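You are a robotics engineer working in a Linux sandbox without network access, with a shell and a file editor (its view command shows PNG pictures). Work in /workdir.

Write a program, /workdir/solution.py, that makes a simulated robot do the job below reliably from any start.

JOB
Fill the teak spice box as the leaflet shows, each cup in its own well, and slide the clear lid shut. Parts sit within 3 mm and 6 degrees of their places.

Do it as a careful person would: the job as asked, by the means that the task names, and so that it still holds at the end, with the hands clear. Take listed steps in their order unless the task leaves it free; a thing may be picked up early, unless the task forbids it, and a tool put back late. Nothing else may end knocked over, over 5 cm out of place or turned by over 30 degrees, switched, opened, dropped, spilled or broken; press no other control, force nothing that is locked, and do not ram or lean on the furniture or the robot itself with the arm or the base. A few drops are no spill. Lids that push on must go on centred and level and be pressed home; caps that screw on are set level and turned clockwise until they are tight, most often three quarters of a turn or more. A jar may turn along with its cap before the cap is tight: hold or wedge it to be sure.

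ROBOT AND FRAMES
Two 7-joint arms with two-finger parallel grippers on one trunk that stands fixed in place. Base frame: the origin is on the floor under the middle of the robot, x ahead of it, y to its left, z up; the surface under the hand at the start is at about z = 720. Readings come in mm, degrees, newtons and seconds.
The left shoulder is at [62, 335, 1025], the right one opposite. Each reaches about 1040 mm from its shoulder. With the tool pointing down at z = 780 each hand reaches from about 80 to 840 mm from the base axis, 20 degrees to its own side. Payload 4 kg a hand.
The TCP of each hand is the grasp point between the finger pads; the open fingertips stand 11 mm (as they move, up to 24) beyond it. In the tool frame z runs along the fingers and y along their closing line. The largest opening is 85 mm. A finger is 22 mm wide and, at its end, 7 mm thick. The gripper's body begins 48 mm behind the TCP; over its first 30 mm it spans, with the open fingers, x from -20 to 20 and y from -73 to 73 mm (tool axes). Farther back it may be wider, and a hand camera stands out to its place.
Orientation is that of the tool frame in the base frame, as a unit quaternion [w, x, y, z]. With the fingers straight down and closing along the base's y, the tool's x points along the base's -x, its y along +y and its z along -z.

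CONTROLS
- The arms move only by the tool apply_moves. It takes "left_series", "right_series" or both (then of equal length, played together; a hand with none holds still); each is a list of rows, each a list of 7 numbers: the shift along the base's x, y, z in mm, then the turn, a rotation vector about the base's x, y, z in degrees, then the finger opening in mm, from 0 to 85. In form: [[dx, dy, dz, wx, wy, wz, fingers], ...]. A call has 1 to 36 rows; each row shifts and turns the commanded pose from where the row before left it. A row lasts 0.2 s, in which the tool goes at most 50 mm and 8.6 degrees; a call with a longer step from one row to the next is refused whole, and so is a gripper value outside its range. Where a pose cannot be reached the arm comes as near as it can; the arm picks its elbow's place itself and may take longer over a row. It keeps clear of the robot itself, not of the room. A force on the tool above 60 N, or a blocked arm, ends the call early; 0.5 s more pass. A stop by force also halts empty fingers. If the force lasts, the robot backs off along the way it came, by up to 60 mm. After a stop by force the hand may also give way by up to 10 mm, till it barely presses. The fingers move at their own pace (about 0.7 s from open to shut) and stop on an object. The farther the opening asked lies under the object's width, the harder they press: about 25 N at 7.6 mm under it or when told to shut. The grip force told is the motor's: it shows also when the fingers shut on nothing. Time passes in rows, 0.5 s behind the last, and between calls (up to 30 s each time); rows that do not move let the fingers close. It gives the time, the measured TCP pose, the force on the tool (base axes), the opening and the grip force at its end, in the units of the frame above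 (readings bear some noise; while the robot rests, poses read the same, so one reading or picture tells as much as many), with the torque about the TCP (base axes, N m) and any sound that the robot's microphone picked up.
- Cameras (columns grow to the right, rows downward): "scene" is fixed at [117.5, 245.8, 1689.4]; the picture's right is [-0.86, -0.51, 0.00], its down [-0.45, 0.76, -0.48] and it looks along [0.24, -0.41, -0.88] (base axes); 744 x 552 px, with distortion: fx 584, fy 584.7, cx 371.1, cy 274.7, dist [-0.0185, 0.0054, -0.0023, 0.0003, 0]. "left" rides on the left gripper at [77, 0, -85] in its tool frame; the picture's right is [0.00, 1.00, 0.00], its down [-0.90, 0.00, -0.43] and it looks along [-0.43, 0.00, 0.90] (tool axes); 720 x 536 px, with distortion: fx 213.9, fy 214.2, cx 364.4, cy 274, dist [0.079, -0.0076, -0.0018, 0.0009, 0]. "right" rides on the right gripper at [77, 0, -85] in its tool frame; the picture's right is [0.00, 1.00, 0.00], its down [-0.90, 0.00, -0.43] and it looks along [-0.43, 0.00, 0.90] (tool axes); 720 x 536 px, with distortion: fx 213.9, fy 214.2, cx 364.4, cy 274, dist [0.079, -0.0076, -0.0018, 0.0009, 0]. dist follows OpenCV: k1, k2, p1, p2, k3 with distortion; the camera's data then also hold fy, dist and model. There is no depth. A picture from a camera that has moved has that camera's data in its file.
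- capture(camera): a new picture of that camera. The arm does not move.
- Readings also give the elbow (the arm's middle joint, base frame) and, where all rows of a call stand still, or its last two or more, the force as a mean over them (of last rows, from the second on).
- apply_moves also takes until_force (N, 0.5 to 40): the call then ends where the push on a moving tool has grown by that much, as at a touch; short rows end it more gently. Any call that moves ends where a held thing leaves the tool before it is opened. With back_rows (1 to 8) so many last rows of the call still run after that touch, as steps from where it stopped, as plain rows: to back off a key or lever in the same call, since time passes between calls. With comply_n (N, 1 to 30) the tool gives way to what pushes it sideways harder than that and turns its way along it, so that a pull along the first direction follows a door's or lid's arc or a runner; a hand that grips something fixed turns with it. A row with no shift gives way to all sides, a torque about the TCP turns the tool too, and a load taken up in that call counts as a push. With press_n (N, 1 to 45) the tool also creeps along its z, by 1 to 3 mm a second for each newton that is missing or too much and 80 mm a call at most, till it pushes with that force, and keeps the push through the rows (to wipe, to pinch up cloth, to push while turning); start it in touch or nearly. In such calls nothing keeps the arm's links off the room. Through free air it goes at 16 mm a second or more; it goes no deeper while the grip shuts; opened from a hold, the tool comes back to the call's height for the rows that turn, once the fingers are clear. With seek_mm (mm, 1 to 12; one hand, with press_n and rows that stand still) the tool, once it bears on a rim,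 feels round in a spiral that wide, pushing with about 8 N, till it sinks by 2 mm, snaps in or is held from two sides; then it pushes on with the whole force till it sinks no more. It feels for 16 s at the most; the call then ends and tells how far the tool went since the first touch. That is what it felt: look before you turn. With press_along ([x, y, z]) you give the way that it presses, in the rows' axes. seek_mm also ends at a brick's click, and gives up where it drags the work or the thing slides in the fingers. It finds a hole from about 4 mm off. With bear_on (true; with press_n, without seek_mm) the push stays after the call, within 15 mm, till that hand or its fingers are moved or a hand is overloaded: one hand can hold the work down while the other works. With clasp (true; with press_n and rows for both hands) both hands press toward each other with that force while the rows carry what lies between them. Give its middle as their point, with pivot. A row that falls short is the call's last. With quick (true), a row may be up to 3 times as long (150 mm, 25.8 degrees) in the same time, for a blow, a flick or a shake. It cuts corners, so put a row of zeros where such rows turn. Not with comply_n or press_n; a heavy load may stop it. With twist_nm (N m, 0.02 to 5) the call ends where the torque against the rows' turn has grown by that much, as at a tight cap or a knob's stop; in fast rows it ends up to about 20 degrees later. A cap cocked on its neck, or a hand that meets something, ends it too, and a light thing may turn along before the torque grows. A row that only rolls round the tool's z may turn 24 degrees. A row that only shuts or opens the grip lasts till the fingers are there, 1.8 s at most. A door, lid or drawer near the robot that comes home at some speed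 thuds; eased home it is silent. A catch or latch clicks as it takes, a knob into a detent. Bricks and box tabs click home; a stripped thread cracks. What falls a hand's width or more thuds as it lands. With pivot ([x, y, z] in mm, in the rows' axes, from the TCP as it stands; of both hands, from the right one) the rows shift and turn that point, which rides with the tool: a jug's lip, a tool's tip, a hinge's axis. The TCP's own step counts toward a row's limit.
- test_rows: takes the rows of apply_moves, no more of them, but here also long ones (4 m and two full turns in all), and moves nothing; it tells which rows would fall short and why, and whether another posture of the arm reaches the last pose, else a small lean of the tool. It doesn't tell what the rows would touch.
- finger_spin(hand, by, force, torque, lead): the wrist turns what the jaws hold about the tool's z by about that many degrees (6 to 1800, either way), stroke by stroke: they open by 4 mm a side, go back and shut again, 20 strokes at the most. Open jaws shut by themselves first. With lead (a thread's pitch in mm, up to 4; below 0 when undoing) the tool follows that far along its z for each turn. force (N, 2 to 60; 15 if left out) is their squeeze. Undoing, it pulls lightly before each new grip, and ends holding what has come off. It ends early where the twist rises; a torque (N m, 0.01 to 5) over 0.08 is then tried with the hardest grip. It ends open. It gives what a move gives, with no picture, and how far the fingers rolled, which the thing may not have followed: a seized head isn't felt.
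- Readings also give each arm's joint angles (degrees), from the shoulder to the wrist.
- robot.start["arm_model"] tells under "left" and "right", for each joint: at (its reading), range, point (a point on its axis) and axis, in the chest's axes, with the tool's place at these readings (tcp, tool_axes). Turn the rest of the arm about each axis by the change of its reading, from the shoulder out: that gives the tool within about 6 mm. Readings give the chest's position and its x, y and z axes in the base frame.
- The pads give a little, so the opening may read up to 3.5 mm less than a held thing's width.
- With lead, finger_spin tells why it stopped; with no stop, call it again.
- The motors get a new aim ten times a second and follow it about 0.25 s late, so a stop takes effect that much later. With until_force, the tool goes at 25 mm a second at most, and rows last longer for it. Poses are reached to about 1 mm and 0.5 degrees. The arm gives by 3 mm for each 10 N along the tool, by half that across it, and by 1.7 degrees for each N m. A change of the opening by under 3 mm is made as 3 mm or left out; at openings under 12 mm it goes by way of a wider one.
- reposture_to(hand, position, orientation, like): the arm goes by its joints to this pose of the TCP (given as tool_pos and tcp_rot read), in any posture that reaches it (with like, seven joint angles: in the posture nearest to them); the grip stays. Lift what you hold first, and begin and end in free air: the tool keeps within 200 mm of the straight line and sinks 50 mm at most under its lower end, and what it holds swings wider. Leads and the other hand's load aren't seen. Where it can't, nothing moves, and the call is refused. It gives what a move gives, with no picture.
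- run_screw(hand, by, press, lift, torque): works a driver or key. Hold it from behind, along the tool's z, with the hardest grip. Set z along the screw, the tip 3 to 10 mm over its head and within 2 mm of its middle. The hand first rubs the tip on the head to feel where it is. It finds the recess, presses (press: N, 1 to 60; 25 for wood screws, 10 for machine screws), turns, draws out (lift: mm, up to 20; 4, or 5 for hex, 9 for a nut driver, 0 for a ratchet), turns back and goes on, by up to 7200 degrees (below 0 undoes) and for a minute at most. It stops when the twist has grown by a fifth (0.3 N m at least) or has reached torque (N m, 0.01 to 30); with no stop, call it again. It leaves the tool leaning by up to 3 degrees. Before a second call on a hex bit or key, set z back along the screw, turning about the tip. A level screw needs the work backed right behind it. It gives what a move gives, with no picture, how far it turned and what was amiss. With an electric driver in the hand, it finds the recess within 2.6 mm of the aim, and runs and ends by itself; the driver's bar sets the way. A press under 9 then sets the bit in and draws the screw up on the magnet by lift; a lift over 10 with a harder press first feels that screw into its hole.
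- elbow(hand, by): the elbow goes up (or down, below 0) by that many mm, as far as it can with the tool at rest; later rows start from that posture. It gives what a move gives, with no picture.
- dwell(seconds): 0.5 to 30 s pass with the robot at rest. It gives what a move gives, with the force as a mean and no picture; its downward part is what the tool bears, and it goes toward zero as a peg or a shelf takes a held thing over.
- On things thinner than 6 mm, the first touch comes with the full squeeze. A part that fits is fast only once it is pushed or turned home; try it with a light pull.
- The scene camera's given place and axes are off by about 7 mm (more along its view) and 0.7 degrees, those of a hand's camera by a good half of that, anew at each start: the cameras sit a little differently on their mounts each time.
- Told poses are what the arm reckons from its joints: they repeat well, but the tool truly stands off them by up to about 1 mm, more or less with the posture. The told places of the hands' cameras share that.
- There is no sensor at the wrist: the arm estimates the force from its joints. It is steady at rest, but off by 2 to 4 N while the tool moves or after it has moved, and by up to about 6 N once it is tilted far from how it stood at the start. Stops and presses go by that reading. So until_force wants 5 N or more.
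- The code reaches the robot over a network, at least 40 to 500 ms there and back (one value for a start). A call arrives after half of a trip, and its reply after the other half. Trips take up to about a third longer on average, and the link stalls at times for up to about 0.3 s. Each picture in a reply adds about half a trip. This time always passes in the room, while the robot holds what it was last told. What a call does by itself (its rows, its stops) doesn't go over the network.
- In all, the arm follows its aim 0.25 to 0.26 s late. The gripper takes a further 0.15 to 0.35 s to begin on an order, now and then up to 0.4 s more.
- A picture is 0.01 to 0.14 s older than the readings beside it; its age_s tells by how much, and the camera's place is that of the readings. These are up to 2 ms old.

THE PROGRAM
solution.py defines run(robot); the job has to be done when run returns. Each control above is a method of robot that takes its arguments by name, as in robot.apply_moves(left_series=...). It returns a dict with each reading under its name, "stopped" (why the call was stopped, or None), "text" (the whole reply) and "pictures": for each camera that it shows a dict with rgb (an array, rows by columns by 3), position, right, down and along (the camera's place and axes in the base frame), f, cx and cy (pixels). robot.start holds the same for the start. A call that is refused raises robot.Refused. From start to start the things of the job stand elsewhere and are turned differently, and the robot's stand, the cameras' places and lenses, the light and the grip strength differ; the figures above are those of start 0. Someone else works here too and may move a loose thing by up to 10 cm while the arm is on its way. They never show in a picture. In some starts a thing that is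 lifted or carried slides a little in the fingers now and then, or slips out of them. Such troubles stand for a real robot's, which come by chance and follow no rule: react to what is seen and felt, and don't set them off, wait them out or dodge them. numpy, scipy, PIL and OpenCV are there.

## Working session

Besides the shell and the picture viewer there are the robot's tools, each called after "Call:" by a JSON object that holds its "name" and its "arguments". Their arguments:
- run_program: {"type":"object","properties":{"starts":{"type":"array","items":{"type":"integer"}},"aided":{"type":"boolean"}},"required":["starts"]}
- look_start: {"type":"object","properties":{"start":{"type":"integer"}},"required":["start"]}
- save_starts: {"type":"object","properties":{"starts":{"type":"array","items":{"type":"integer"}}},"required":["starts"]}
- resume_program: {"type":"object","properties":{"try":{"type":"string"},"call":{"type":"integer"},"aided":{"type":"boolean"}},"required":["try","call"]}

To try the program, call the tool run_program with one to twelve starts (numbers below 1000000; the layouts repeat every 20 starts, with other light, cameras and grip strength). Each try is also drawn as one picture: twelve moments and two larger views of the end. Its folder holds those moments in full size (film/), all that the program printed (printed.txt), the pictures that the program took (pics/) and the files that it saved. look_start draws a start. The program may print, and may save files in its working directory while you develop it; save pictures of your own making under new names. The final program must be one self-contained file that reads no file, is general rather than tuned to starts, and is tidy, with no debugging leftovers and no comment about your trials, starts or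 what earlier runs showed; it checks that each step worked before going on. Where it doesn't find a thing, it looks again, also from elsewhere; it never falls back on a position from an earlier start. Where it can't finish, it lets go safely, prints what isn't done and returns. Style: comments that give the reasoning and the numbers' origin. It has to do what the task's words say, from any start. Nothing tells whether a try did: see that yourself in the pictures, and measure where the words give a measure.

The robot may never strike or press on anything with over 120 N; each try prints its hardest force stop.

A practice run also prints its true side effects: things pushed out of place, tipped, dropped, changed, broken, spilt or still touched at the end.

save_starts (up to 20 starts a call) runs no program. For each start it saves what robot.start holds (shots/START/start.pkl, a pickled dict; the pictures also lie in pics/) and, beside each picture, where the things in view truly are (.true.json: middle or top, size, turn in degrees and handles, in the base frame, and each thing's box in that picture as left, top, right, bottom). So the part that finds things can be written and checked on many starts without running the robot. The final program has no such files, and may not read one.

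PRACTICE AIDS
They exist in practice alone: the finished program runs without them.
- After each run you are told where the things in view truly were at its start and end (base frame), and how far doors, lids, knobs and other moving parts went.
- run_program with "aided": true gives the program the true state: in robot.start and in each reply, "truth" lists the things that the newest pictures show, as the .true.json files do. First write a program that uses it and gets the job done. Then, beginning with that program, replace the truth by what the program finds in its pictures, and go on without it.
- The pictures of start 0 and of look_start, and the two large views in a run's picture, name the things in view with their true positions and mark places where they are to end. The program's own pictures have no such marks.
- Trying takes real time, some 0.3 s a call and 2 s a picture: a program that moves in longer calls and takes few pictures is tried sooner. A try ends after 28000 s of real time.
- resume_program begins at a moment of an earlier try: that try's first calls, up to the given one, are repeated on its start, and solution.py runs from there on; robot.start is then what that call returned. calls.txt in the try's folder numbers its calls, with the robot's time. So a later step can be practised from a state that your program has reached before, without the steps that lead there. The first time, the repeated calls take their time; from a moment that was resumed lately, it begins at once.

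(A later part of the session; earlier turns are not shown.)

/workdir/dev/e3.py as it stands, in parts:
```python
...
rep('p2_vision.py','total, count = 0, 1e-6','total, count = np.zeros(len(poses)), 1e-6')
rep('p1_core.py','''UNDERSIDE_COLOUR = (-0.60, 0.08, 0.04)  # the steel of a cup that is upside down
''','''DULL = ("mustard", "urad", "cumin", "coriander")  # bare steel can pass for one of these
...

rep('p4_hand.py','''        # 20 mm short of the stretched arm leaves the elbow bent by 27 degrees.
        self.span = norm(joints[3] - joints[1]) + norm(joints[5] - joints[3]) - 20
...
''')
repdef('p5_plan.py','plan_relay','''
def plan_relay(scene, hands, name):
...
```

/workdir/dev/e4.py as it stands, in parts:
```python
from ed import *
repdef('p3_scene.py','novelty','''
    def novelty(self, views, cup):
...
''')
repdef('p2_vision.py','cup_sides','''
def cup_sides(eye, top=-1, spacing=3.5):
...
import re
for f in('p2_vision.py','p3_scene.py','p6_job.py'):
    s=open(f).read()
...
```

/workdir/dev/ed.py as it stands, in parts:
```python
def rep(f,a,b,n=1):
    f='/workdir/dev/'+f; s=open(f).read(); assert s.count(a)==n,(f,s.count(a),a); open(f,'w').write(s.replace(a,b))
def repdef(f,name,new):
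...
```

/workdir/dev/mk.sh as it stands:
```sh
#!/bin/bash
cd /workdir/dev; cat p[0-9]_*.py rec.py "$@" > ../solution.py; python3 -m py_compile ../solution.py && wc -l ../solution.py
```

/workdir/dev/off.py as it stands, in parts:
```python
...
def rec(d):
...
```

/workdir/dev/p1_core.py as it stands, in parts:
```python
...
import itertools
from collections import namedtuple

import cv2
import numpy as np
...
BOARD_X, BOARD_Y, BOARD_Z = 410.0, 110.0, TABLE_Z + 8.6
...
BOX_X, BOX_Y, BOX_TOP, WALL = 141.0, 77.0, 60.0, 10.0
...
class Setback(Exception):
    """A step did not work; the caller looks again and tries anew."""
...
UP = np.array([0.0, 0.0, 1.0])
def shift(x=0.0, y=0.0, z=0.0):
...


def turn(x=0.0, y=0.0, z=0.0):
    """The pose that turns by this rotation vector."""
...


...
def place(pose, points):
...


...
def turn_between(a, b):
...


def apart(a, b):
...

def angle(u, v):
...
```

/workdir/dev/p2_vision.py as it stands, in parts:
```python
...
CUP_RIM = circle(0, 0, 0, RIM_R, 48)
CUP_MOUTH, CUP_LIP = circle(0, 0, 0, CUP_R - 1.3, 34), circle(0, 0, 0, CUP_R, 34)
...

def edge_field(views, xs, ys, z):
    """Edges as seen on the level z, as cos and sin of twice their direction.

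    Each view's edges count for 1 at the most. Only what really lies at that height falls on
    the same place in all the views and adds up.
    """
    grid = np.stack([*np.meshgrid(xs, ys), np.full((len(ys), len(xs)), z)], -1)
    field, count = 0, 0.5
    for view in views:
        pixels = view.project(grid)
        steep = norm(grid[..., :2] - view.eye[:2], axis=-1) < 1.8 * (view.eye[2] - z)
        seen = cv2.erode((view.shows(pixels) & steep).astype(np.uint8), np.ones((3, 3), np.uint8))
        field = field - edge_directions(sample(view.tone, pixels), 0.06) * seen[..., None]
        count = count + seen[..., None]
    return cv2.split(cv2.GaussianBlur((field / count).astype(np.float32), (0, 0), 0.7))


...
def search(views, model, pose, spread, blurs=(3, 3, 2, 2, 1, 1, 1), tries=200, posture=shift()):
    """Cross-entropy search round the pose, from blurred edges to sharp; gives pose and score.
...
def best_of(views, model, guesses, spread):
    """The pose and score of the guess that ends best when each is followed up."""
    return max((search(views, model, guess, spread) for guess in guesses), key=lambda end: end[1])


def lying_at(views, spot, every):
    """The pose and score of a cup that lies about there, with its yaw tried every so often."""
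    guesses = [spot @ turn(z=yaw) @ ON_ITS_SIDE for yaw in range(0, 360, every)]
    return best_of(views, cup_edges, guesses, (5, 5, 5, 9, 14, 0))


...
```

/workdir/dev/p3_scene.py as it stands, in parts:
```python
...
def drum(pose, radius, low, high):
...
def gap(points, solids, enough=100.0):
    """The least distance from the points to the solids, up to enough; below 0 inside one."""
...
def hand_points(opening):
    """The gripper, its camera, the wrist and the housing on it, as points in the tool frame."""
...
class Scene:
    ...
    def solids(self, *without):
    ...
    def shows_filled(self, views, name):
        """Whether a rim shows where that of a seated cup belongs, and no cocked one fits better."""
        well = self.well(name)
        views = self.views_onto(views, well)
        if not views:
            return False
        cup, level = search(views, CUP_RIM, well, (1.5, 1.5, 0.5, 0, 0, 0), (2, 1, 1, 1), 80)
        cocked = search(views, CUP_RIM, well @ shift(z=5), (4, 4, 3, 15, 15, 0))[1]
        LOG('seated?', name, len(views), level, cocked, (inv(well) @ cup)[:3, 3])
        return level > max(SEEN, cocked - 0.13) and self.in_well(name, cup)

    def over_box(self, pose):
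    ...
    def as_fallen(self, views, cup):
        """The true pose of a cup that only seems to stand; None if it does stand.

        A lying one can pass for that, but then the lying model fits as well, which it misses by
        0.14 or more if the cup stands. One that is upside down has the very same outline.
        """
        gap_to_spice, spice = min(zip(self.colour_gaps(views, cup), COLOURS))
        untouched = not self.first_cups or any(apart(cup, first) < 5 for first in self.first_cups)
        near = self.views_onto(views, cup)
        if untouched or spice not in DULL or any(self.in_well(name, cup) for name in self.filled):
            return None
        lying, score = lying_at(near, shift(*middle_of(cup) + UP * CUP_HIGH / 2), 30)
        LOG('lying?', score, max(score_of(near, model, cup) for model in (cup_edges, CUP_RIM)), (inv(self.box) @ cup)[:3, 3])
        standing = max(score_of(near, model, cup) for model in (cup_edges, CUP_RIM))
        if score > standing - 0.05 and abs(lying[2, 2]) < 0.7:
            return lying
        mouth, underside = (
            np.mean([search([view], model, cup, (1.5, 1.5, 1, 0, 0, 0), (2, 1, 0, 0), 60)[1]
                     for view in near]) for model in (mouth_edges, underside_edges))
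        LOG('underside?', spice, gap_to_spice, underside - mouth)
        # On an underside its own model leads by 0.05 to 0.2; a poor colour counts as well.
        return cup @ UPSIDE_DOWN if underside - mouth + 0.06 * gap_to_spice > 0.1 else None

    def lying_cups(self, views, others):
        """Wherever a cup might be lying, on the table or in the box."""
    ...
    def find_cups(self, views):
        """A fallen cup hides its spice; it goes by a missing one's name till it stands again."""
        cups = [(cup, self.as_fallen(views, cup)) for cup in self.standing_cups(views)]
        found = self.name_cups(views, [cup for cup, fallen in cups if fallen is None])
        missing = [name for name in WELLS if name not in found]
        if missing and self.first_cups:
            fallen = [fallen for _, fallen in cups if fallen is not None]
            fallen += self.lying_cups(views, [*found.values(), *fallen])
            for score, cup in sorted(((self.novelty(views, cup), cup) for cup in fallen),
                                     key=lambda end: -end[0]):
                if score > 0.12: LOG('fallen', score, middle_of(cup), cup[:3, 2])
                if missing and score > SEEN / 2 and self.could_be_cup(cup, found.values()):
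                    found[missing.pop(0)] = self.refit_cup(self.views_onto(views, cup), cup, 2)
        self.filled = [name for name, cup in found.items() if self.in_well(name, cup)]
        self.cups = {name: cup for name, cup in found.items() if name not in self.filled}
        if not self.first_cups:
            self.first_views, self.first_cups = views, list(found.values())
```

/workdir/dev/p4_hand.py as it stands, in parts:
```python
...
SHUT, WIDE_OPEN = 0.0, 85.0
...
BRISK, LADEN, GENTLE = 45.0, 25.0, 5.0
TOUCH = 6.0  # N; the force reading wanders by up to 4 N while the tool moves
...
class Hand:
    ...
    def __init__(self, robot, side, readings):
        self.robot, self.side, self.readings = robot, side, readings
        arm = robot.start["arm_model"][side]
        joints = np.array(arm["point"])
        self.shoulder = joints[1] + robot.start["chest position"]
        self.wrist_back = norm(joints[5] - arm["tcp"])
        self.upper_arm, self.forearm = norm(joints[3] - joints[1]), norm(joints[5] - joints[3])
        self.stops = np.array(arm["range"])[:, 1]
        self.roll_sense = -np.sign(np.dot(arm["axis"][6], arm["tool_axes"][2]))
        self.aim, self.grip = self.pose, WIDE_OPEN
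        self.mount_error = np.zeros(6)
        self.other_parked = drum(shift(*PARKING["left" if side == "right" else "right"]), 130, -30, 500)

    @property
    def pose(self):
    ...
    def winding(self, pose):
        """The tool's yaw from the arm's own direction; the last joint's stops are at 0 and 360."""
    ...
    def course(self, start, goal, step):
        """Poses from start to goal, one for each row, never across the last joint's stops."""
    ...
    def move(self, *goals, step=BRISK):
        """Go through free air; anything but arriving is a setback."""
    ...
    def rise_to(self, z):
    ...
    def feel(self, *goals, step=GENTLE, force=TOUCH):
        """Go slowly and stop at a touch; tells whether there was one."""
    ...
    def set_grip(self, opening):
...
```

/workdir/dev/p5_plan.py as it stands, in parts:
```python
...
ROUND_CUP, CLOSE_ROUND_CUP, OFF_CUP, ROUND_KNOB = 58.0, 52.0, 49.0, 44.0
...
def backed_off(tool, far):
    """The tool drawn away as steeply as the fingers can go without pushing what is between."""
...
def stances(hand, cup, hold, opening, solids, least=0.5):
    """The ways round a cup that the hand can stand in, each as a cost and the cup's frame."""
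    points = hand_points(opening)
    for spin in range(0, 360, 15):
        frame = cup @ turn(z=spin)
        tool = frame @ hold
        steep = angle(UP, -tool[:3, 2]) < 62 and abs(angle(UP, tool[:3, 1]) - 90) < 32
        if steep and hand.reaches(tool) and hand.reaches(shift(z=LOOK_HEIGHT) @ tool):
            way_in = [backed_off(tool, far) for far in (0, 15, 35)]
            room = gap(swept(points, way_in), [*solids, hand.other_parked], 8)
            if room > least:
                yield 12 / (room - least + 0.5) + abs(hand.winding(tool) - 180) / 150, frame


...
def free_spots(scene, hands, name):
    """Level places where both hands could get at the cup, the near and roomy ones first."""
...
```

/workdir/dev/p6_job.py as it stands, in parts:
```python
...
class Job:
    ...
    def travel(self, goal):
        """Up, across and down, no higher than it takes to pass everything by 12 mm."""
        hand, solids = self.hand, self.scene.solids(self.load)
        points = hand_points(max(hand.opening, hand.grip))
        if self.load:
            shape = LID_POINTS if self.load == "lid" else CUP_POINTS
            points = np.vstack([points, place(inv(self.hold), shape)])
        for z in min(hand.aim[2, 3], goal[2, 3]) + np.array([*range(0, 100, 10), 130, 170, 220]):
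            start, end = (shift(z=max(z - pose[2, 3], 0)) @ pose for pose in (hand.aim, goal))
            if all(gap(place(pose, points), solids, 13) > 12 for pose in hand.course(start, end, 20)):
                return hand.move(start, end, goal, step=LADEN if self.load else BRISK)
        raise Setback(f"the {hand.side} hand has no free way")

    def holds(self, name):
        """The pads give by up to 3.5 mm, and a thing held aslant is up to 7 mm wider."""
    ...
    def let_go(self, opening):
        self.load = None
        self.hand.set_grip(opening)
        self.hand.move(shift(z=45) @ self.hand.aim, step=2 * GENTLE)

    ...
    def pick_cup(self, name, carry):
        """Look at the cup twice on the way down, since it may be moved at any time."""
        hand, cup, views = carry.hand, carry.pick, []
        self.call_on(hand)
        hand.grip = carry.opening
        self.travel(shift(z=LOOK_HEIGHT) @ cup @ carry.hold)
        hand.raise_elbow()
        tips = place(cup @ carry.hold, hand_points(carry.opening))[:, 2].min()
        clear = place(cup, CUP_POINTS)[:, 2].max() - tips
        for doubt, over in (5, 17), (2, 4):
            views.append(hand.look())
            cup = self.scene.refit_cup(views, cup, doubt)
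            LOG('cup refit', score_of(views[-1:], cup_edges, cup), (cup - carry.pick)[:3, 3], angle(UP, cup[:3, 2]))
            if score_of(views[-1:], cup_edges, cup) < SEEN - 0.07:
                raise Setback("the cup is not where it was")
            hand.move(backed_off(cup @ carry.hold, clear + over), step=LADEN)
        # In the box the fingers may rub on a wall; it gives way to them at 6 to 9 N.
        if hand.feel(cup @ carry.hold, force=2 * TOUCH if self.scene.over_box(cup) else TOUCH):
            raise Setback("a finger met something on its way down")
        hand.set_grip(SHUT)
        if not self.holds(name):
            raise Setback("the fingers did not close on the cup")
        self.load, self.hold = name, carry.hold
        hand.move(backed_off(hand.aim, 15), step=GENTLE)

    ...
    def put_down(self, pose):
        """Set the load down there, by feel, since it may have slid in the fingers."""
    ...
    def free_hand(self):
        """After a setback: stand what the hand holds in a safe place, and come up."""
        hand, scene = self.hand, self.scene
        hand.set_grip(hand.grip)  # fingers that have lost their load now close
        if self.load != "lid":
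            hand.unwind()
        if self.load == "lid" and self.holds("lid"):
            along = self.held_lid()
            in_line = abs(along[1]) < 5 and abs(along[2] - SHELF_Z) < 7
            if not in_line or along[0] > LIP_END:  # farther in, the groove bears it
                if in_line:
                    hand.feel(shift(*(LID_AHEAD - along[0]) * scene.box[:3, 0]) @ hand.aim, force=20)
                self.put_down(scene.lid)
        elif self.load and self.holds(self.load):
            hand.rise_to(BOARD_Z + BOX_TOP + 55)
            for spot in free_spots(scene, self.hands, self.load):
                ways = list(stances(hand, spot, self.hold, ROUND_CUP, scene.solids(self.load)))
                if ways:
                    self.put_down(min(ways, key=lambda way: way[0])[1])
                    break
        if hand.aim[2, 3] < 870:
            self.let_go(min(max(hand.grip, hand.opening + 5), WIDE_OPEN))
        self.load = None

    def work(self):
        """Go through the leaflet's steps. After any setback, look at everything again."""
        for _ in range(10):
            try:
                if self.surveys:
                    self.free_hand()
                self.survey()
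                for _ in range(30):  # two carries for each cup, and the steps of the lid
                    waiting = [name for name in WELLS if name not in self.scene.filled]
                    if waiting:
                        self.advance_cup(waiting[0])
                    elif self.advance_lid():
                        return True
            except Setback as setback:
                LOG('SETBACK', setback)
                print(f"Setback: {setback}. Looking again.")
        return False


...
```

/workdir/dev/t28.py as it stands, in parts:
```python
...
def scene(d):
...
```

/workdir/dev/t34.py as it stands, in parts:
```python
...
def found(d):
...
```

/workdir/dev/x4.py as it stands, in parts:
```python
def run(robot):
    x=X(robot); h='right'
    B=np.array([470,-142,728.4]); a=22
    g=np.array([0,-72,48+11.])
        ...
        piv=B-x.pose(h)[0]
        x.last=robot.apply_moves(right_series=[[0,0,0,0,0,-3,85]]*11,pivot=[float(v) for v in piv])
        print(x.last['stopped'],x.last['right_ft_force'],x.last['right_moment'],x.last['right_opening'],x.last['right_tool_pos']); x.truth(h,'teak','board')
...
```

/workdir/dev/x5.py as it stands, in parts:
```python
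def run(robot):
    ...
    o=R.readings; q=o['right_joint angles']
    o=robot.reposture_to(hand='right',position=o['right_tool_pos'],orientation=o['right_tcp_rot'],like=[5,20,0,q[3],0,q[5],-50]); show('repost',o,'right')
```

View /workdir/tmp/v.png

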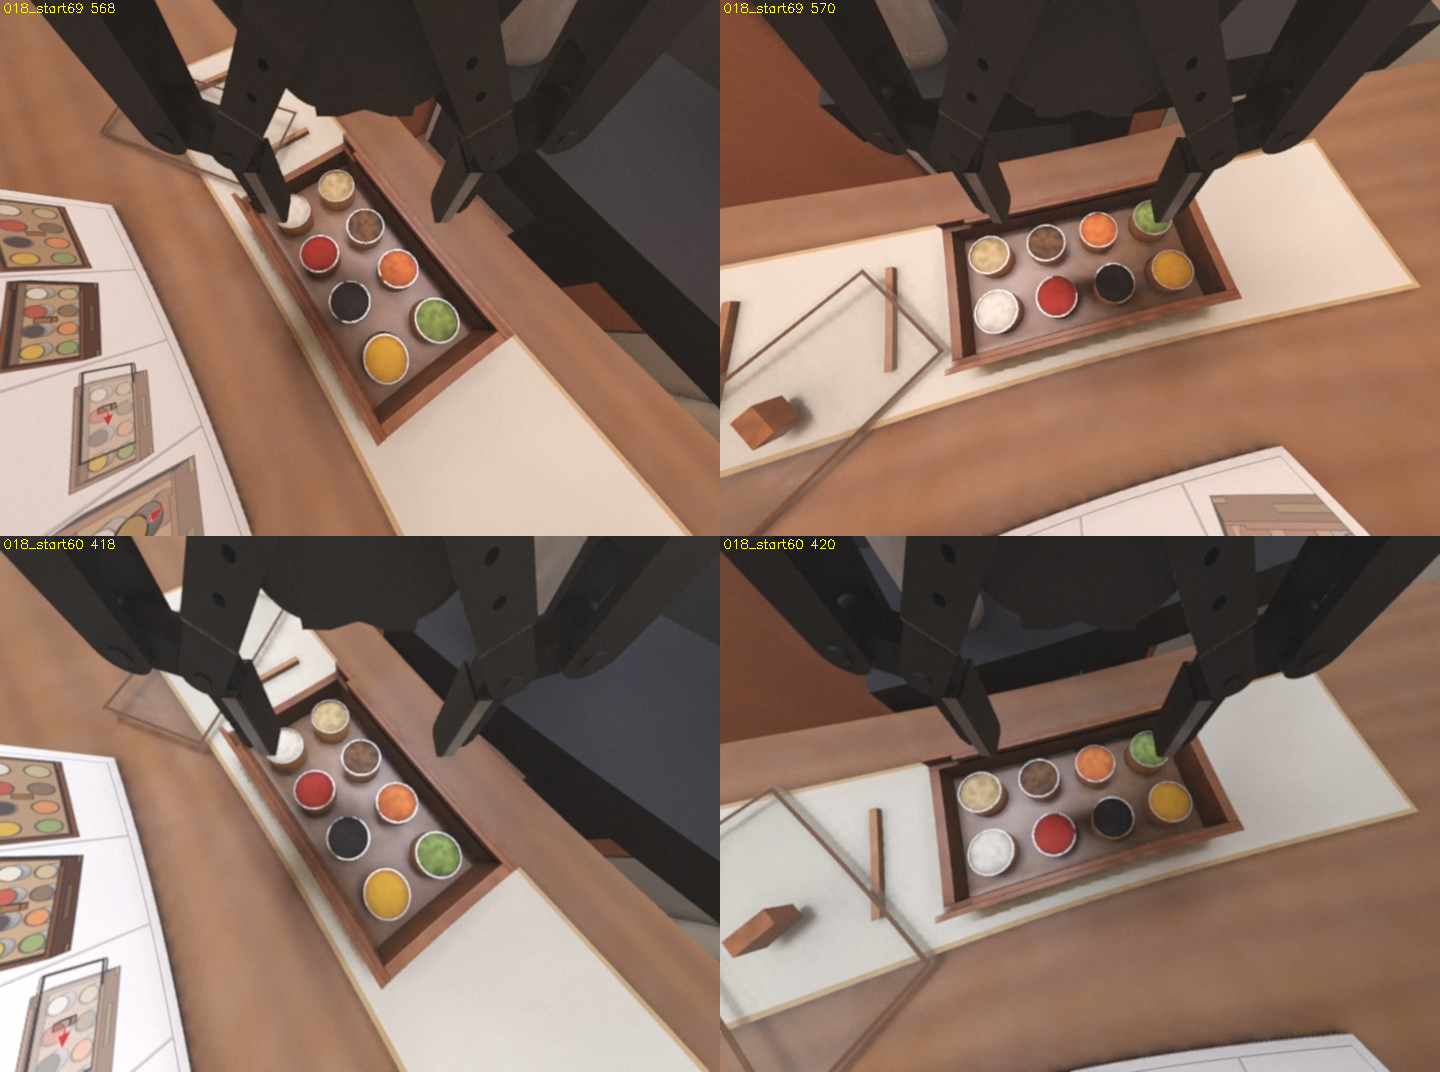

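```bash
cd /workdir/dev; cat ed.py; cat > /tmp/e.py <<'E'
import sys; sys.path.insert(0,'/workdir/dev')
from ed import *
rep('p3_scene.py','''        cup, level = search(views, CUP_RIM, well, (1.5, 1.5, 0.5, 0, 0, 0), (2, 1, 1, 1), 80)
        cocked = search(views, CUP_RIM, well @ shift(z=5), (4, 4, 3, 15, 15, 0))[1]
''','''        rim = CUP_LIP if name == "urad" else CUP_RIM  # no inner edge shows against a white spice
        cup, level = search(views, rim, well, (1.5, 1.5, 0.5, 0, 0, 0), (2, 1, 1, 1), 80)
        cocked = search(views, rim, well @ shift(z=5), (4, 4, 3, 15, 15, 0))[1]
''')
rep('p3_scene.py','''        if score > standing - 0.05 and abs(lying[2, 2]) < 0.7:
''','''        if score > standing - np.interp(angle(UP, cup[:3, 2]), (15, 30), (0.05, 0.12)):
''')
rep('p3_scene.py','''        A lying one can pass for that, but then the lying model fits as well, which it misses by
        0.14 or more if the cup stands. One that is upside down has the very same outline.
''','''        A lying one can pass for a leaning one, but then the lying model fits about as well, which
        it misses by 0.14 or more if the cup stands. One that is upside down has the same outline.
''')
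rep('p2_vision.py','''    return best_of(views, cup_edges, guesses, (5, 5, 5, 9, 14, 0))
''','''    ends = [search(views, cup_edges, guess, (5, 5, 5, 9, 14, 0)) for guess in guesses]
    return max(((cup, score * (abs(cup[2, 2]) < 0.7)) for cup, score in ends), key=BY_SCORE)
''')
rep('p2_vision.py','''    return max((search(views, model, guess, spread) for guess in guesses), key=lambda end: end[1])
''','''    return max((search(views, model, guess, spread) for guess in guesses), key=BY_SCORE)
''')
rep('p2_vision.py','''def edge_field(views''','''BY_SCORE = itemgetter(1)  # of a pose and its score


def edge_field(views''')
rep('p1_core.py','from collections import namedtuple\n','from collections import namedtuple\nfrom operator import itemgetter\n')
rep('p6_job.py','''        """Up, across and down, no higher than it takes to pass everything by 12 mm."""''',
'''        """Up, across and down, no higher than it takes to pass everything by 12 mm.
        Where no height gives that much, as beside the robot's columns, any free way will do."""''')
rep('p6_job.py','''        for z in min(hand.aim[2, 3], goal[2, 3]) + np.array([*range(0, 100, 10), 130, 170, 220]):
            start, end = (shift(z=max(z - pose[2, 3], 0)) @ pose for pose in (hand.aim, goal))
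            if all(gap(place(pose, points), solids, 13) > 12 for pose in hand.course(start, end, 20)):
''','''        heights = min(hand.aim[2, 3], goal[2, 3]) + np.array([*range(0, 100, 10), 130, 170, 220])
        for z, room in [*((z, 12) for z in heights), *((z, 0) for z in heights[-3:])]:
            start, end = (shift(z=max(z - pose[2, 3], 0)) @ pose for pose in (hand.aim, goal))
            way = hand.course(start, end, 20)
            if all(gap(place(pose, points), solids, room + 1) > room for pose in way):
''')
rep('p6_job.py','''        self.hand.move(shift(z=45) @ self.hand.aim, step=2 * GENTLE)''','''        self.hand.move(backed_off(self.hand.aim, 45), step=2 * GENTLE)''')
rep('p6_job.py','''        if hand.feel(cup @ carry.hold, force=2 * TOUCH if self.scene.over_box(cup) else TOUCH):
            raise Setback("a finger met something on its way down")
        hand.set_grip(SHUT)
        if not self.holds(name):
            raise Setback("the fingers did not close on the cup")
        self.load, self.hold = name, carry.hold
''','''        # Beside a lying cup a fingertip may meet the table just short of the grasp.
        grasp = cup @ carry.hold
        if hand.feel(grasp, force=2 * TOUCH if self.scene.over_box(cup) else TOUCH):
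            short = apart(hand.pose, grasp)
            if short > 3:
                hand.failed_grasps.append(grasp)
                raise Setback("a finger met something on its way down")
            hand.move(backed_off(grasp, short + 2), step=GENTLE)
        hand.set_grip(SHUT)
        if not self.holds(name):
            hand.failed_grasps.append(grasp)
            raise Setback("the fingers did not close on the cup")
        self.load, self.hold, self.scene.cups[name] = name, inv(cup) @ hand.aim, cup
''')
rep('p4_hand.py','''        self.mount_error = np.zeros(6)
''','''        self.mount_error = np.zeros(6)
        self.failed_grasps = []
''')
rep('p5_plan.py','''                yield 12 / (room - least + 0.5) + abs(hand.winding(tool) - 180) / 150, frame
''','''                failures = sum(apart(tool, old) < 15 and norm(turn_between(tool, old)) < 12
                               for old in hand.failed_grasps)
                strain = abs(hand.winding(tool) - 180) / 150
                yield 12 / (room - least + 0.5) + strain + 10 * failures, frame
''')
rep('p6_job.py','''            hand.rise_to(BOARD_Z + BOX_TOP + 55)
            for spot in free_spots(scene, self.hands, self.load):
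                ways = list(stances(hand, spot, self.hold, ROUND_CUP, scene.solids(self.load)))
                if ways:
                    self.put_down(min(ways, key=lambda way: way[0])[1])
                    break
''','''            self.put_down(scene.cups[self.load])
''')
rep('p6_job.py','''"""After a setback: stand what the hand holds in a safe place, and come up."""''','''"""After a setback: put what the hand holds back where it came from, and come up."""''')
rep('p6_job.py','for _ in range(10):\n            try:','for _ in range(14):\n            try:')
E
python3 /tmp/e.py; cat > t43.py <<'E'
from off import *
log=rec(glob.glob('/workdir/runs/018_start63*')[-1])
for c in (172,215,296):
    o=log[c][2]; w,x,y,z=o['right_tcp_rot']; P=shift(*o['right_tool_pos']); P[:3,:3]=Rotation.from_quat([x,y,z,w]).as_matrix()
    pts=place(P,hand_points(61)); i=pts[:,2].argmin(); print(c,pts[i],hand_points(61)[i]); cup=shift(302,-201+18,742)@turn(x=-90); print(gap(pts,[drum(cup,22,-36,0)]), (inv(P)@cup@shift(z=-18))[:3,3])
    print(np.round(log[c][1]['right_series'],1).sum(0), np.subtract(o['right_tool_pos'],log[c-1][2]['right_tool_pos']))
E
python3 t43.py; time python3 replay.py 018_start63 018_start69 | cut -c1-220
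```

```text
def rep(f,a,b,n=1):
    f='/workdir/dev/'+f; s=open(f).read(); assert s.count(a)==n,(f,s.count(a),a); open(f,'w').write(s.replace(a,b))
def repdef(f,name,new):
    """replace a def (function or method) by name"""
    import re
    f='/workdir/dev/'+f; L=open(f).read().split('\n')
    i=[k for k,l in enumerate(L) if re.match(r'\s*def '+name+r'\(',l)]; assert len(i)==1,(name,i); i=i[0]
    ind=len(L[i])-len(L[i].lstrip()); j=i+1
    while j<len(L) and (not L[j].strip() or len(L[j])-len(L[j].lstrip())>ind): j+=1
    k=j
    while not L[k-1].strip(): k-=1
    L[i:(k if new else j)]=new.strip('\n').split('\n') if new else []
    open(f,'w').write('\n'.join(L))
172 [ 334.54 -179.11  727.85] [-11.  -37.5  18.9]
6.632194063208011 [-0.75  2.41 25.29]
[ -9.9  -3.6 -41.4   0.    0.    0.  610. ] [ -9.1  -3.9 -38.5]
215 [ 333.86 -179.35  727.15] [-11.  -37.5  18.9]
6.51449206610749 [-0.8   2.13 24.35]
[ -9.9  -3.6 -41.4   0.    0.    0.  610. ] [ -9.2  -4.1 -39.5]
296 [ 335.17 -177.95  726.83] [-11.  -37.5  18.9]
5.512355532985875 [-0.06  3.7  25.58]
[ -9.9  -3.6 -41.4   0.    0.    0.  610. ] [ -9.5  -3.3 -39.8]
018_start63 26 [] 16s | 
018_start63 122 [('ura', 90)] 22s | l:0.44,0.39 f:0.29 f:0.19
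018_start63 166 [('ura', 90)] 21s | f:0.41 f:0.40
018_start63 206 [('ura', 90)] 20s | l:0.42,0.37 f:0.41 f:0.17
018_start63 252 [('ura', 90)] WRONG urad/urad e=8 90/90 22s | l:0.34,0.42 f:0.34 f:0.20
018_start69 27 [] 17s | 
018_start69 118 [('ura', 180)] 24s | l:0.31,0.51 u:mustard,1.97,0.06 f:0.46
018_start69 158 [('ura', 180)] 21s | l:0.29,0.52 u:mustard,1.77,0.09 f:0.47 f:0.14
018_start69 198 [('ura', 180)] 21s | l:0.29,0.52 u:mustard,1.58,0.11 f:0.47
018_start69 240 [('ura', 180)] 23s | l:0.32,0.53 u:mustard,1.82,0.07 f:0.49
018_start69 283 [('ura', 112)] 21s | f:0.42 f:0.24 f:0.22
018_start69 323 [('ura', 90)] WRONG urad/urad e=7 90/90 22s | l:0.38,0.44 f:0.24
018_start69 358 [('ura', 90)] WRONG urad/urad e=9 90/90 23s | l:0.34,0.42 f:0.25
018_start69 391 [('ura', 90)] 21s | f:0.29 f:0.29 f:0.18 f:0.18
018_start69 532 [] 9s | l:0.30,0.54 u:cumin,0.28,-0.04
018_start69 599 [] 7s | 
real	5m16.840s
user	5m24.664s
sys	0m1.818s
```

```bash
cd /workdir/dev; cat > /tmp/e.py <<'E'
import sys; sys.path.insert(0,'/workdir/dev')
from ed import *
rep('p3_scene.py','fallen += self.lying_cups(views, [*found.values(), *fallen])','fallen += self.lying_cups(views, found.values())')
rep('p6_job.py','if short > 3:','if short > 3.5:')
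rep('p6_job.py','backed_off(grasp, short + 2)','backed_off(grasp, short + 1)')
E
python3 /tmp/e.py; ./mk.sh; ls ../runs | grep -E '^(012|014|018)' | tr '\n' ' '; (python3 replay.py $(ls ../runs | grep -E '^(012|014|018)') > ../tmp/replay.txt 2>&1 &)
```

```text
1762 ../solution.py
012_start22 012_start25 012_start27 014_start42 014_start45 014_start47 014_start48 014_start50 014_start54 018_start60 018_start63 018_start66 018_start69 018_start75 
```

Call:
{"name": "run_program", "arguments": {"starts": [101,102,103,104,105,106,107,108,109,110], "aided": true}}

```text
start 101: the program ran to its end; ended at 624 s after 288 calls; force stops 0; side effects: none; picture: runs/019_start101/film.png
truly, at the start (base frame, mm): teak spice box middle [401.0, -222.0, 759.0], turned -178.0 degrees; turmeric cup middle [425.0, -84.0, 747.0], turned -116.0 degrees; mustard cup middle [528.0, 130.0, 747.0], turned -94.0 degrees; chilli cup middle [462.0, 145.0, 747.0], turned 4.0 degrees; urad cup middle [607.0, 91.0, 738.0], turned 142.0 degrees; fennel cup middle [515.0, 41.0, 747.0], turned -16.0 degrees; lentil cup middle [445.0, -14.0, 747.0], turned -94.0 degrees; cumin cup middle [367.0, 57.0, 747.0], turned -10.0 degrees; coriander cup middle [330.0, 133.0, 743.0], turned 115.0 degrees; clear sliding lid middle [476.0, -492.0, 746.0], turned 162.0 degrees; spice box board middle [427.0, -245.0, 728.0], turned -94.0 degrees; spice box leaflet middle [769.0, -187.0, 853.0], turned -95.0 degrees
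truly, at the end (base frame, mm): teak spice box middle [408.0, -220.0, 759.0], turned -175.0 degrees; turmeric cup middle [507.0, -244.0, 755.0], turned -114.0 degrees; mustard cup middle [444.0, -249.0, 755.0], turned -121.0 degrees; chilli cup middle [378.0, -254.0, 755.0], turned -46.0 degrees; urad cup middle [316.0, -260.0, 755.0], turned 103.0 degrees; fennel cup middle [502.0, -180.0, 755.0], turned -26.0 degrees; lentil cup middle [437.0, -185.0, 755.0], turned -108.0 degrees; cumin cup middle [373.0, -190.0, 755.0], turned -14.0 degrees; coriander cup middle [309.0, -195.0, 755.0], turned 73.0 degrees; clear sliding lid middle [404.0, -220.0, 789.0], turned 5.0 degrees; spice box board middle [426.0, -245.0, 728.0], turned -95.0 degrees
Setback: the right hand did not arrive: stopped in row 4 (right hand): the held thing left the tool; the commanded pose is now the measured one. Looking again.
All eight cups are in their wells and the lid is shut.

start 102: the program ran to its end; ended at 578 s after 287 calls; force stops 0; side effects: none; picture: runs/019_start102/film.png
truly, at the start (base frame, mm): teak spice box middle [474.0, -170.0, 759.0], turned -85.0 degrees; turmeric cup middle [318.0, -146.0, 738.0], turned 134.0 degrees; mustard cup middle [475.0, 184.0, 747.0], turned -79.0 degrees; chilli cup middle [462.0, 92.0, 747.0], turned 153.0 degrees; urad cup middle [623.0, -107.0, 738.0], turned -19.0 degrees; fennel cup middle [310.0, 201.0, 742.0], turned -32.0 degrees; lentil cup middle [344.0, -63.0, 744.0], turned -84.0 degrees; cumin cup middle [572.0, 118.0, 744.0], turned 49.0 degrees; coriander cup middle [388.0, 61.0, 747.0], turned 178.0 degrees; clear sliding lid middle [584.0, -499.0, 747.0], turned -110.0 degrees;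 spice box board middle [477.0, -205.0, 728.0], turned -85.0 degrees; spice box leaflet middle [809.0, -161.0, 853.0], turned -86.0 degrees
truly, at the end (base frame, mm): teak spice box middle [475.0, -170.0, 759.0], turned -85.0 degrees; turmeric cup middle [498.0, -71.0, 755.0], turned 138.0 degrees; mustard cup middle [504.0, -135.0, 755.0], turned -88.0 degrees; chilli cup middle [509.0, -199.0, 755.0], turned 142.0 degrees; urad cup middle [514.0, -263.0, 755.0], turned 1.0 degrees; fennel cup middle [434.0, -76.0, 755.0], turned -57.0 degrees; lentil cup middle [441.0, -142.0, 755.0], turned -136.0 degrees; cumin cup middle [445.0, -204.0, 755.0], turned 22.0 degrees; coriander cup middle [451.0, -269.0, 755.0], turned 167.0 degrees; clear sliding lid middle [475.0, -174.0, 789.0], turned -85.0 degrees
Setback: the left hand did not arrive: stopped in row 4 (left hand): the held thing left the tool; the commanded pose is now the measured one. Looking again.
Setback: the cup is not where it was. Looking again.
All eight cups are in their wells and the lid is shut.

start 103: the program ran to its end; ended at 402 s after 209 calls; force stops 0; side effects: none; picture: runs/019_start103/film.png
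truly, at the start (base frame, mm): teak spice box middle [451.0, -159.0, 759.0], turned -85.0 degrees; turmeric cup middle [395.0, 50.0, 747.0], turned 62.0 degrees; mustard cup middle [508.0, 230.0, 745.0], turned -74.0 degrees; chilli cup middle [501.0, 110.0, 747.0], turned -27.0 degrees; urad cup middle [608.0, -17.0, 738.0], turned 142.0 degrees; fennel cup middle [374.0, 195.0, 747.0], turned -103.0 degrees; lentil cup middle [283.0, -60.0, 738.0], turned -177.0 degrees; cumin cup middle [268.0, 201.0, 738.0], turned 162.0 degrees; coriander cup middle [428.0, 134.0, 747.0], turned 2.0 degrees; clear sliding lid middle [543.0, -459.0, 748.0], turned -42.0 degrees; spice box board middle [454.0, -194.0, 728.0], turned -85.0 degrees
truly, at the end (base frame, mm): teak spice box middle [451.0, -159.0, 759.0], turned -85.0 degrees; turmeric cup middle [476.0, -60.0, 755.0], turned 51.0 degrees; mustard cup middle [481.0, -125.0, 755.0], turned -114.0 degrees; chilli cup middle [487.0, -189.0, 755.0], turned -37.0 degrees; urad cup middle [490.0, -252.0, 755.0], turned 147.0 degrees; fennel cup middle [412.0, -67.0, 755.0], turned -128.0 degrees; lentil cup middle [416.0, -130.0, 755.0], turned -158.0 degrees; cumin cup middle [423.0, -194.0, 755.0], turned 121.0 degrees; coriander cup middle [428.0, -257.0, 755.0], turned -143.0 degrees; clear sliding lid middle [451.0, -164.0, 789.0], turned -86.0 degrees
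All eight cups are in their wells and the lid is shut.

start 104: the simulator could not run this start; take another

start 105: the program ran to its end; ended at 432 s after 218 calls; force stops 0; side effects: none; picture: runs/019_start105/film.png
truly, at the start (base frame, mm): teak spice box middle [449.0, -90.0, 759.0], turned -89.0 degrees; turmeric cup middle [285.0, 95.0, 738.0], turned 23.0 degrees; mustard cup middle [439.0, 187.0, 747.0], turned 18.0 degrees; chilli cup middle [283.0, 202.0, 738.0], turned 49.0 degrees; urad cup middle [570.0, -103.0, 744.0], turned 8.0 degrees; fennel cup middle [371.0, 256.0, 747.0], turned -89.0 degrees; lentil cup middle [272.0, -77.0, 738.0], turned -171.0 degrees; cumin cup middle [516.0, 183.0, 747.0], turned -89.0 degrees; coriander cup middle [443.0, 257.0, 747.0], turned -89.0 degrees; clear sliding lid middle [380.0, -417.0, 747.0], turned 70.0 degrees; spice box board middle [449.0, -125.0, 728.0], turned -89.0 degrees; spice box leaflet middle [781.0, -264.0, 853.0], turned -96.0 degrees
truly, at the end (base frame, mm): teak spice box middle [449.0, -90.0, 759.0], turned -89.0 degrees; turmeric cup middle [479.0, 7.0, 755.0], turned -6.0 degrees; mustard cup middle [481.0, -57.0, 755.0], turned 18.0 degrees; chilli cup middle [482.0, -122.0, 755.0], turned 5.0 degrees; urad cup middle [482.0, -185.0, 755.0], turned 26.0 degrees; fennel cup middle [416.0, 6.0, 755.0], turned -118.0 degrees; lentil cup middle [416.0, -59.0, 755.0], turned -140.0 degrees; cumin cup middle [417.0, -122.0, 755.0], turned -103.0 degrees; coriander cup middle [419.0, -186.0, 755.0], turned -134.0 degrees; clear sliding lid middle [450.0, -94.0, 789.0], turned 91.0 degrees; small teal t-shirt middle [488.0, -907.0, 755.0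], its own corners (two of the hem, then the upper outer ends) [[414.0, -905.0, 722.0], [479.0, -900.0, 721.0], [544.0, -995.0, 721.0], [429.0, -824.0, 721.0]], the middle of its top edge [579.0, -925.0, 722.0], 21% lying open
All eight cups are in their wells and the lid is shut.

start 106: the program ran to its end; ended at 471 s after 245 calls; force stops 0; side effects: none; picture: runs/019_start106/film.png
truly, at the start (base frame, mm): teak spice box middle [391.0, -200.0, 759.0], turned -93.0 degrees; turmeric cup middle [302.0, 14.0, 747.0], turned -21.0 degrees; mustard cup middle [471.0, 180.0, 745.0], turned 167.0 degrees; chilli cup middle [403.0, 72.0, 747.0], turned -93.0 degrees; urad cup middle [528.0, -304.0, 738.0], turned -1.0 degrees; fennel cup middle [300.0, 88.0, 747.0], turned -33.0 degrees; lentil cup middle [221.0, -123.0, 738.0], turned -166.0 degrees; cumin cup middle [470.0, 92.0, 747.0], turned 59.0 degrees; coriander cup middle [392.0, 135.0, 747.0], turned -169.0 degrees; clear sliding lid middle [326.0, -488.0, 746.0], turned -9.0 degrees; spice box board middle [389.0, -235.0, 728.0], turned -93.0 degrees; spice box leaflet middle [746.0, -221.0, 853.0], turned -91.0 degrees
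truly, at the end (base frame, mm): teak spice box middle [391.0, -200.0, 759.0], turned -93.0 degrees; turmeric cup middle [427.0, -105.0, 755.0], turned -39.0 degrees; mustard cup middle [424.0, -168.0, 755.0], turned 135.0 degrees; chilli cup middle [422.0, -234.0, 755.0], turned -95.0 degrees; urad cup middle [417.0, -297.0, 755.0], turned 26.0 degrees; fennel cup middle [364.0, -102.0, 755.0], turned -51.0 degrees; lentil cup middle [359.0, -166.0, 755.0], turned -138.0 degrees; cumin cup middle [357.0, -230.0, 755.0], turned 57.0 degrees; coriander cup middle [353.0, -294.0, 755.0], turned 159.0 degrees; clear sliding lid middle [390.0, -204.0, 789.0], turned 87.0 degrees; spice box board middle [389.0, -235.0, 728.0], turned -93.0 degrees
Setback: the cup is not where it was. Looking again.
All eight cups are in their wells and the lid is shut.

start 107: the simulator could not run this start; take another

start 108: the simulator could not run this start; take another

start 109: the program ran to its end; ended at 390 s after 204 calls; force stops 0; side effects: none; picture: runs/019_start109/film.png
truly, at the start (base frame, mm): teak spice box middle [458.0, -133.0, 759.0], turned -85.0 degrees; turmeric cup middle [319.0, -3.0, 743.0], turned 138.0 degrees; mustard cup middle [444.0, 211.0, 747.0], turned 109.0 degrees; chilli cup middle [509.0, 154.0, 747.0], turned 90.0 degrees; urad cup middle [610.0, 106.0, 738.0], turned -129.0 degrees; fennel cup middle [341.0, 97.0, 747.0], turned -94.0 degrees; lentil cup middle [439.0, 47.0, 747.0], turned -70.0 degrees; cumin cup middle [511.0, 258.0, 745.0], turned 5.0 degrees; coriander cup middle [284.0, 181.0, 738.0], turned 152.0 degrees; clear sliding lid middle [558.0, -440.0, 748.0], turned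 128.0 degrees; spice box board middle [461.0, -168.0, 728.0], turned -85.0 degrees; spice box leaflet middle [782.0, -159.0, 853.0], turned -84.0 degrees
truly, at the end (base frame, mm): teak spice box middle [458.0, -133.0, 759.0], turned -85.0 degrees; turmeric cup middle [481.0, -34.0, 755.0], turned 115.0 degrees; mustard cup middle [487.0, -98.0, 755.0], turned 98.0 degrees; chilli cup middle [493.0, -162.0, 755.0], turned 80.0 degrees; urad cup middle [499.0, -226.0, 755.0], turned -154.0 degrees; fennel cup middle [418.0, -39.0, 755.0], turned -104.0 degrees; lentil cup middle [423.0, -103.0, 755.0], turned -19.0 degrees; cumin cup middle [430.0, -168.0, 755.0], turned -34.0 degrees; coriander cup middle [435.0, -230.0, 755.0], turned 128.0 degrees; clear sliding lid middle [460.0, -137.0, 789.0], turned 95.0 degrees; small teal t-shirt middle [550.0, -923.0, 755.0], its own corners (two of the hem, then the upper outer ends) [[476.0, -926.0, 722.0], [540.0, -916.0, 721.0], [611.0, -1007.0, 721.0], [486.0, -844.0, 721.0]], the middle of its top edge [642.0, -935.0, 722.0], 21% lying open
All eight cups are in their wells and the lid is shut.

start 110: the program ran to its end; ended at 551 s after 262 calls; force stops 0; side effects: none; picture: runs/019_start110/film.png
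truly, at the start (base frame, mm): teak spice box middle [453.0, -181.0, 759.0], turned -91.0 degrees; turmeric cup middle [299.0, -165.0, 738.0], turned 98.0 degrees; mustard cup middle [366.0, 86.0, 747.0], turned 130.0 degrees; chilli cup middle [475.0, 193.0, 747.0], turned 2.0 degrees; urad cup middle [620.0, 5.0, 738.0], turned 158.0 degrees; fennel cup middle [310.0, 186.0, 738.0], turned 23.0 degrees; lentil cup middle [298.0, -9.0, 738.0], turned -2.0 degrees; cumin cup middle [591.0, 175.0, 742.0], turned 101.0 degrees; coriander cup middle [525.0, 61.0, 747.0], turned 168.0 degrees; clear sliding lid middle [497.0, -483.0, 749.0], turned -43.0 degrees; spice box board middle [452.0, -216.0, 728.0], turned -91.0 degrees; spice box leaflet middle [776.0, -200.0, 853.0], turned -88.0 degrees
truly, at the end (base frame, mm): teak spice box middle [453.0, -180.0, 759.0], turned -91.0 degrees; turmeric cup middle [486.0, -86.0, 755.0], turned 110.0 degrees; mustard cup middle [485.0, -150.0, 755.0], turned 129.0 degrees; chilli cup middle [484.0, -213.0, 755.0], turned -14.0 degrees; urad cup middle [483.0, -277.0, 755.0], turned 157.0 degrees; fennel cup middle [423.0, -84.0, 755.0], turned -23.0 degrees; lentil cup middle [422.0, -148.0, 755.0], turned -33.0 degrees; cumin cup middle [421.0, -212.0, 755.0], turned 85.0 degrees; coriander cup middle [419.0, -277.0, 755.0], turned 108.0 degrees; clear sliding lid middle [454.0, -185.0, 789.0], turned -91.0 degrees
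Setback: the lid does not pass between the fences. Looking again.
All eight cups are in their wells and the lid is shut.
```

```bash
cd /workdir/dev; free -m; ls ../runs | grep 019; ls ../runs/019_start104 2>/dev/null; grep -cE "." ../tmp/replay.txt; grep -E "WRONG|MISSING|Error|Killed" ../tmp/replay.txt | cut -c1-200; tail -2 ../tmp/replay.txt | cut -c1-100; grep -nE "lid refit|SETBACK|enter|slid|box support" ../runs/019_start110/log.txt | tail -32 | cut -c1-150
```

```text
               total        used        free      shared  buff/cache   available
Mem:            3984         991        2357          13         865        2993
Swap:              0           0           0
019_start101
019_start102
019_start103
019_start104
019_start105
019_start106
019_start107
019_start108
019_start109
019_start110
log.txt
pics
printed.txt
solution.py
36
012_start27 123 [('tur', 90), ('mus', 159), ('chi', 180), ('ura', 67), ('len', 90)] WRONG turmeric/urad e=2 112/67 105s | l:0.47,0.40 l:0.28,0.48 u:cumin,2.20,0.08 l:0.25,0.43 u:mustard,2.03,0.10 l:0.
014_start47 109 [('mus', 114)] WRONG mustard/mustard e=1 69/114 22s | l:0.39,0.37 f:0.28 f:0.28 f:0.21 f:0.19 f:0.16 f:0.15
014_start50 87 [('mus', 113)] 22s | f:0.37 f:0.23 f:0.15
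014_start50 129 [('mus', 90)] 20s | l:0.44,0.37 f:0.29 f:0.29 f:0.28 f:0.17 f:0.14
94:[133] box support (0.66 0.65) [ 0.3 -0.1  0.8] -0.02
102:[149] box support (0.79 0.79) [-0.4  0.3 -0.2] 0.01
105:[152] box support (0.73 0.73) [-0.  -0.2 -0.1] -0.02
113:[168] box support (0.86 0.86) [ 0.3 -0.2  0.6] -0.01
116:[171] box support (0.80 0.79) [-0.2  0.1  0.7] 0.02
120:[179] box support (0.67 0.67) [0.1 0.  0.6] -0.01
130:[181] lid refit 0.63 0.93 [-0.2  0.5 -0.2] [ 0.2 -0.3  0. ]
131:[183] lid refit 0.68 0.93 [ 0.2 -0.2  0.1] [-0.   0.1  0. ]
132:[189] lid refit 0.62 0.87 [-0.2 -0.6 -0.3] [ 0.1 -0.1  0.1]
133:[189] box support (0.69 0.69) [-0.5 -0.1  0.2] -0.02
134:[191] lid refit 0.63 0.91 [0.3 0.3 1. ] [-0.  -0.1 -0. ]
135:[191] box support (0.59 0.59) [-2.2 -1.2 -0.9] -0.33
136:[192] SETBACK the lid does not pass between the fences
139:[227] box support (0.71 0.71) [-0.1 -0.2  0.4] 0.02
153:[232] box support (0.69 0.69) [ 0.3 -0.2  0.5] -0.01
163:[234] lid refit 0.64 0.92 [-0.1  0.2 -0.2] [ 0.1  0.  -0. ]
164:[236] lid refit 0.69 0.94 [ 0.2 -0.1 -0.2] [-0.1  0.   0. ]
166:[243] lid refit 0.62 0.88 [-0.2 -0.8  0.2] [-0.1 -0.3  0.2]
167:[243] box support (0.68 0.70) [-0.7 -0.2  0.7] 0.03
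169:[246] lid refit 0.62 0.80 [-0.2 -0.  -0.3] [-0.1 -0.1 -0. ]
170:[246] box support (0.69 0.69) [-1.  -1.4 -0.6] -0.03
171:[248] lid refit 0.63 0.85 [ 0.2 -0.1 -0.4] [-0.   0.2 -0.1]
172:[248] box support (0.62 0.62) [1.3 1.7 0.6] -0.03
173:[249] enter [231.5   0.1  47.2] [ 0.1 -3.6 -1.4]
174:[250] box support (0.63 0.62) [-0.1 -0.   0.7] 0.27
175:[250] slide [231.5  -1.   47.1] [ 0.1 -3.6 -1.4]
176:[252] box support (0.59 0.58) [0.5 0.5 0.9] -0.20
177:[252] slide [111.1  -0.7  49.3] [-0.3 -2.1 -1.8]
178:[254] box support (0.60 0.61) [0.1 0.4 0.7] -0.06
179:[254] slide [12.9 -0.5 49.6] [ 0.2 -1.7 -4.5]
180:[255] slid [ 3.8 -0.2 49.7] [ 0.1 -3.6 -5.2]
181:[261] box support (0.61 0.61) [-0.1 -0.8  0.9] 0.02
```

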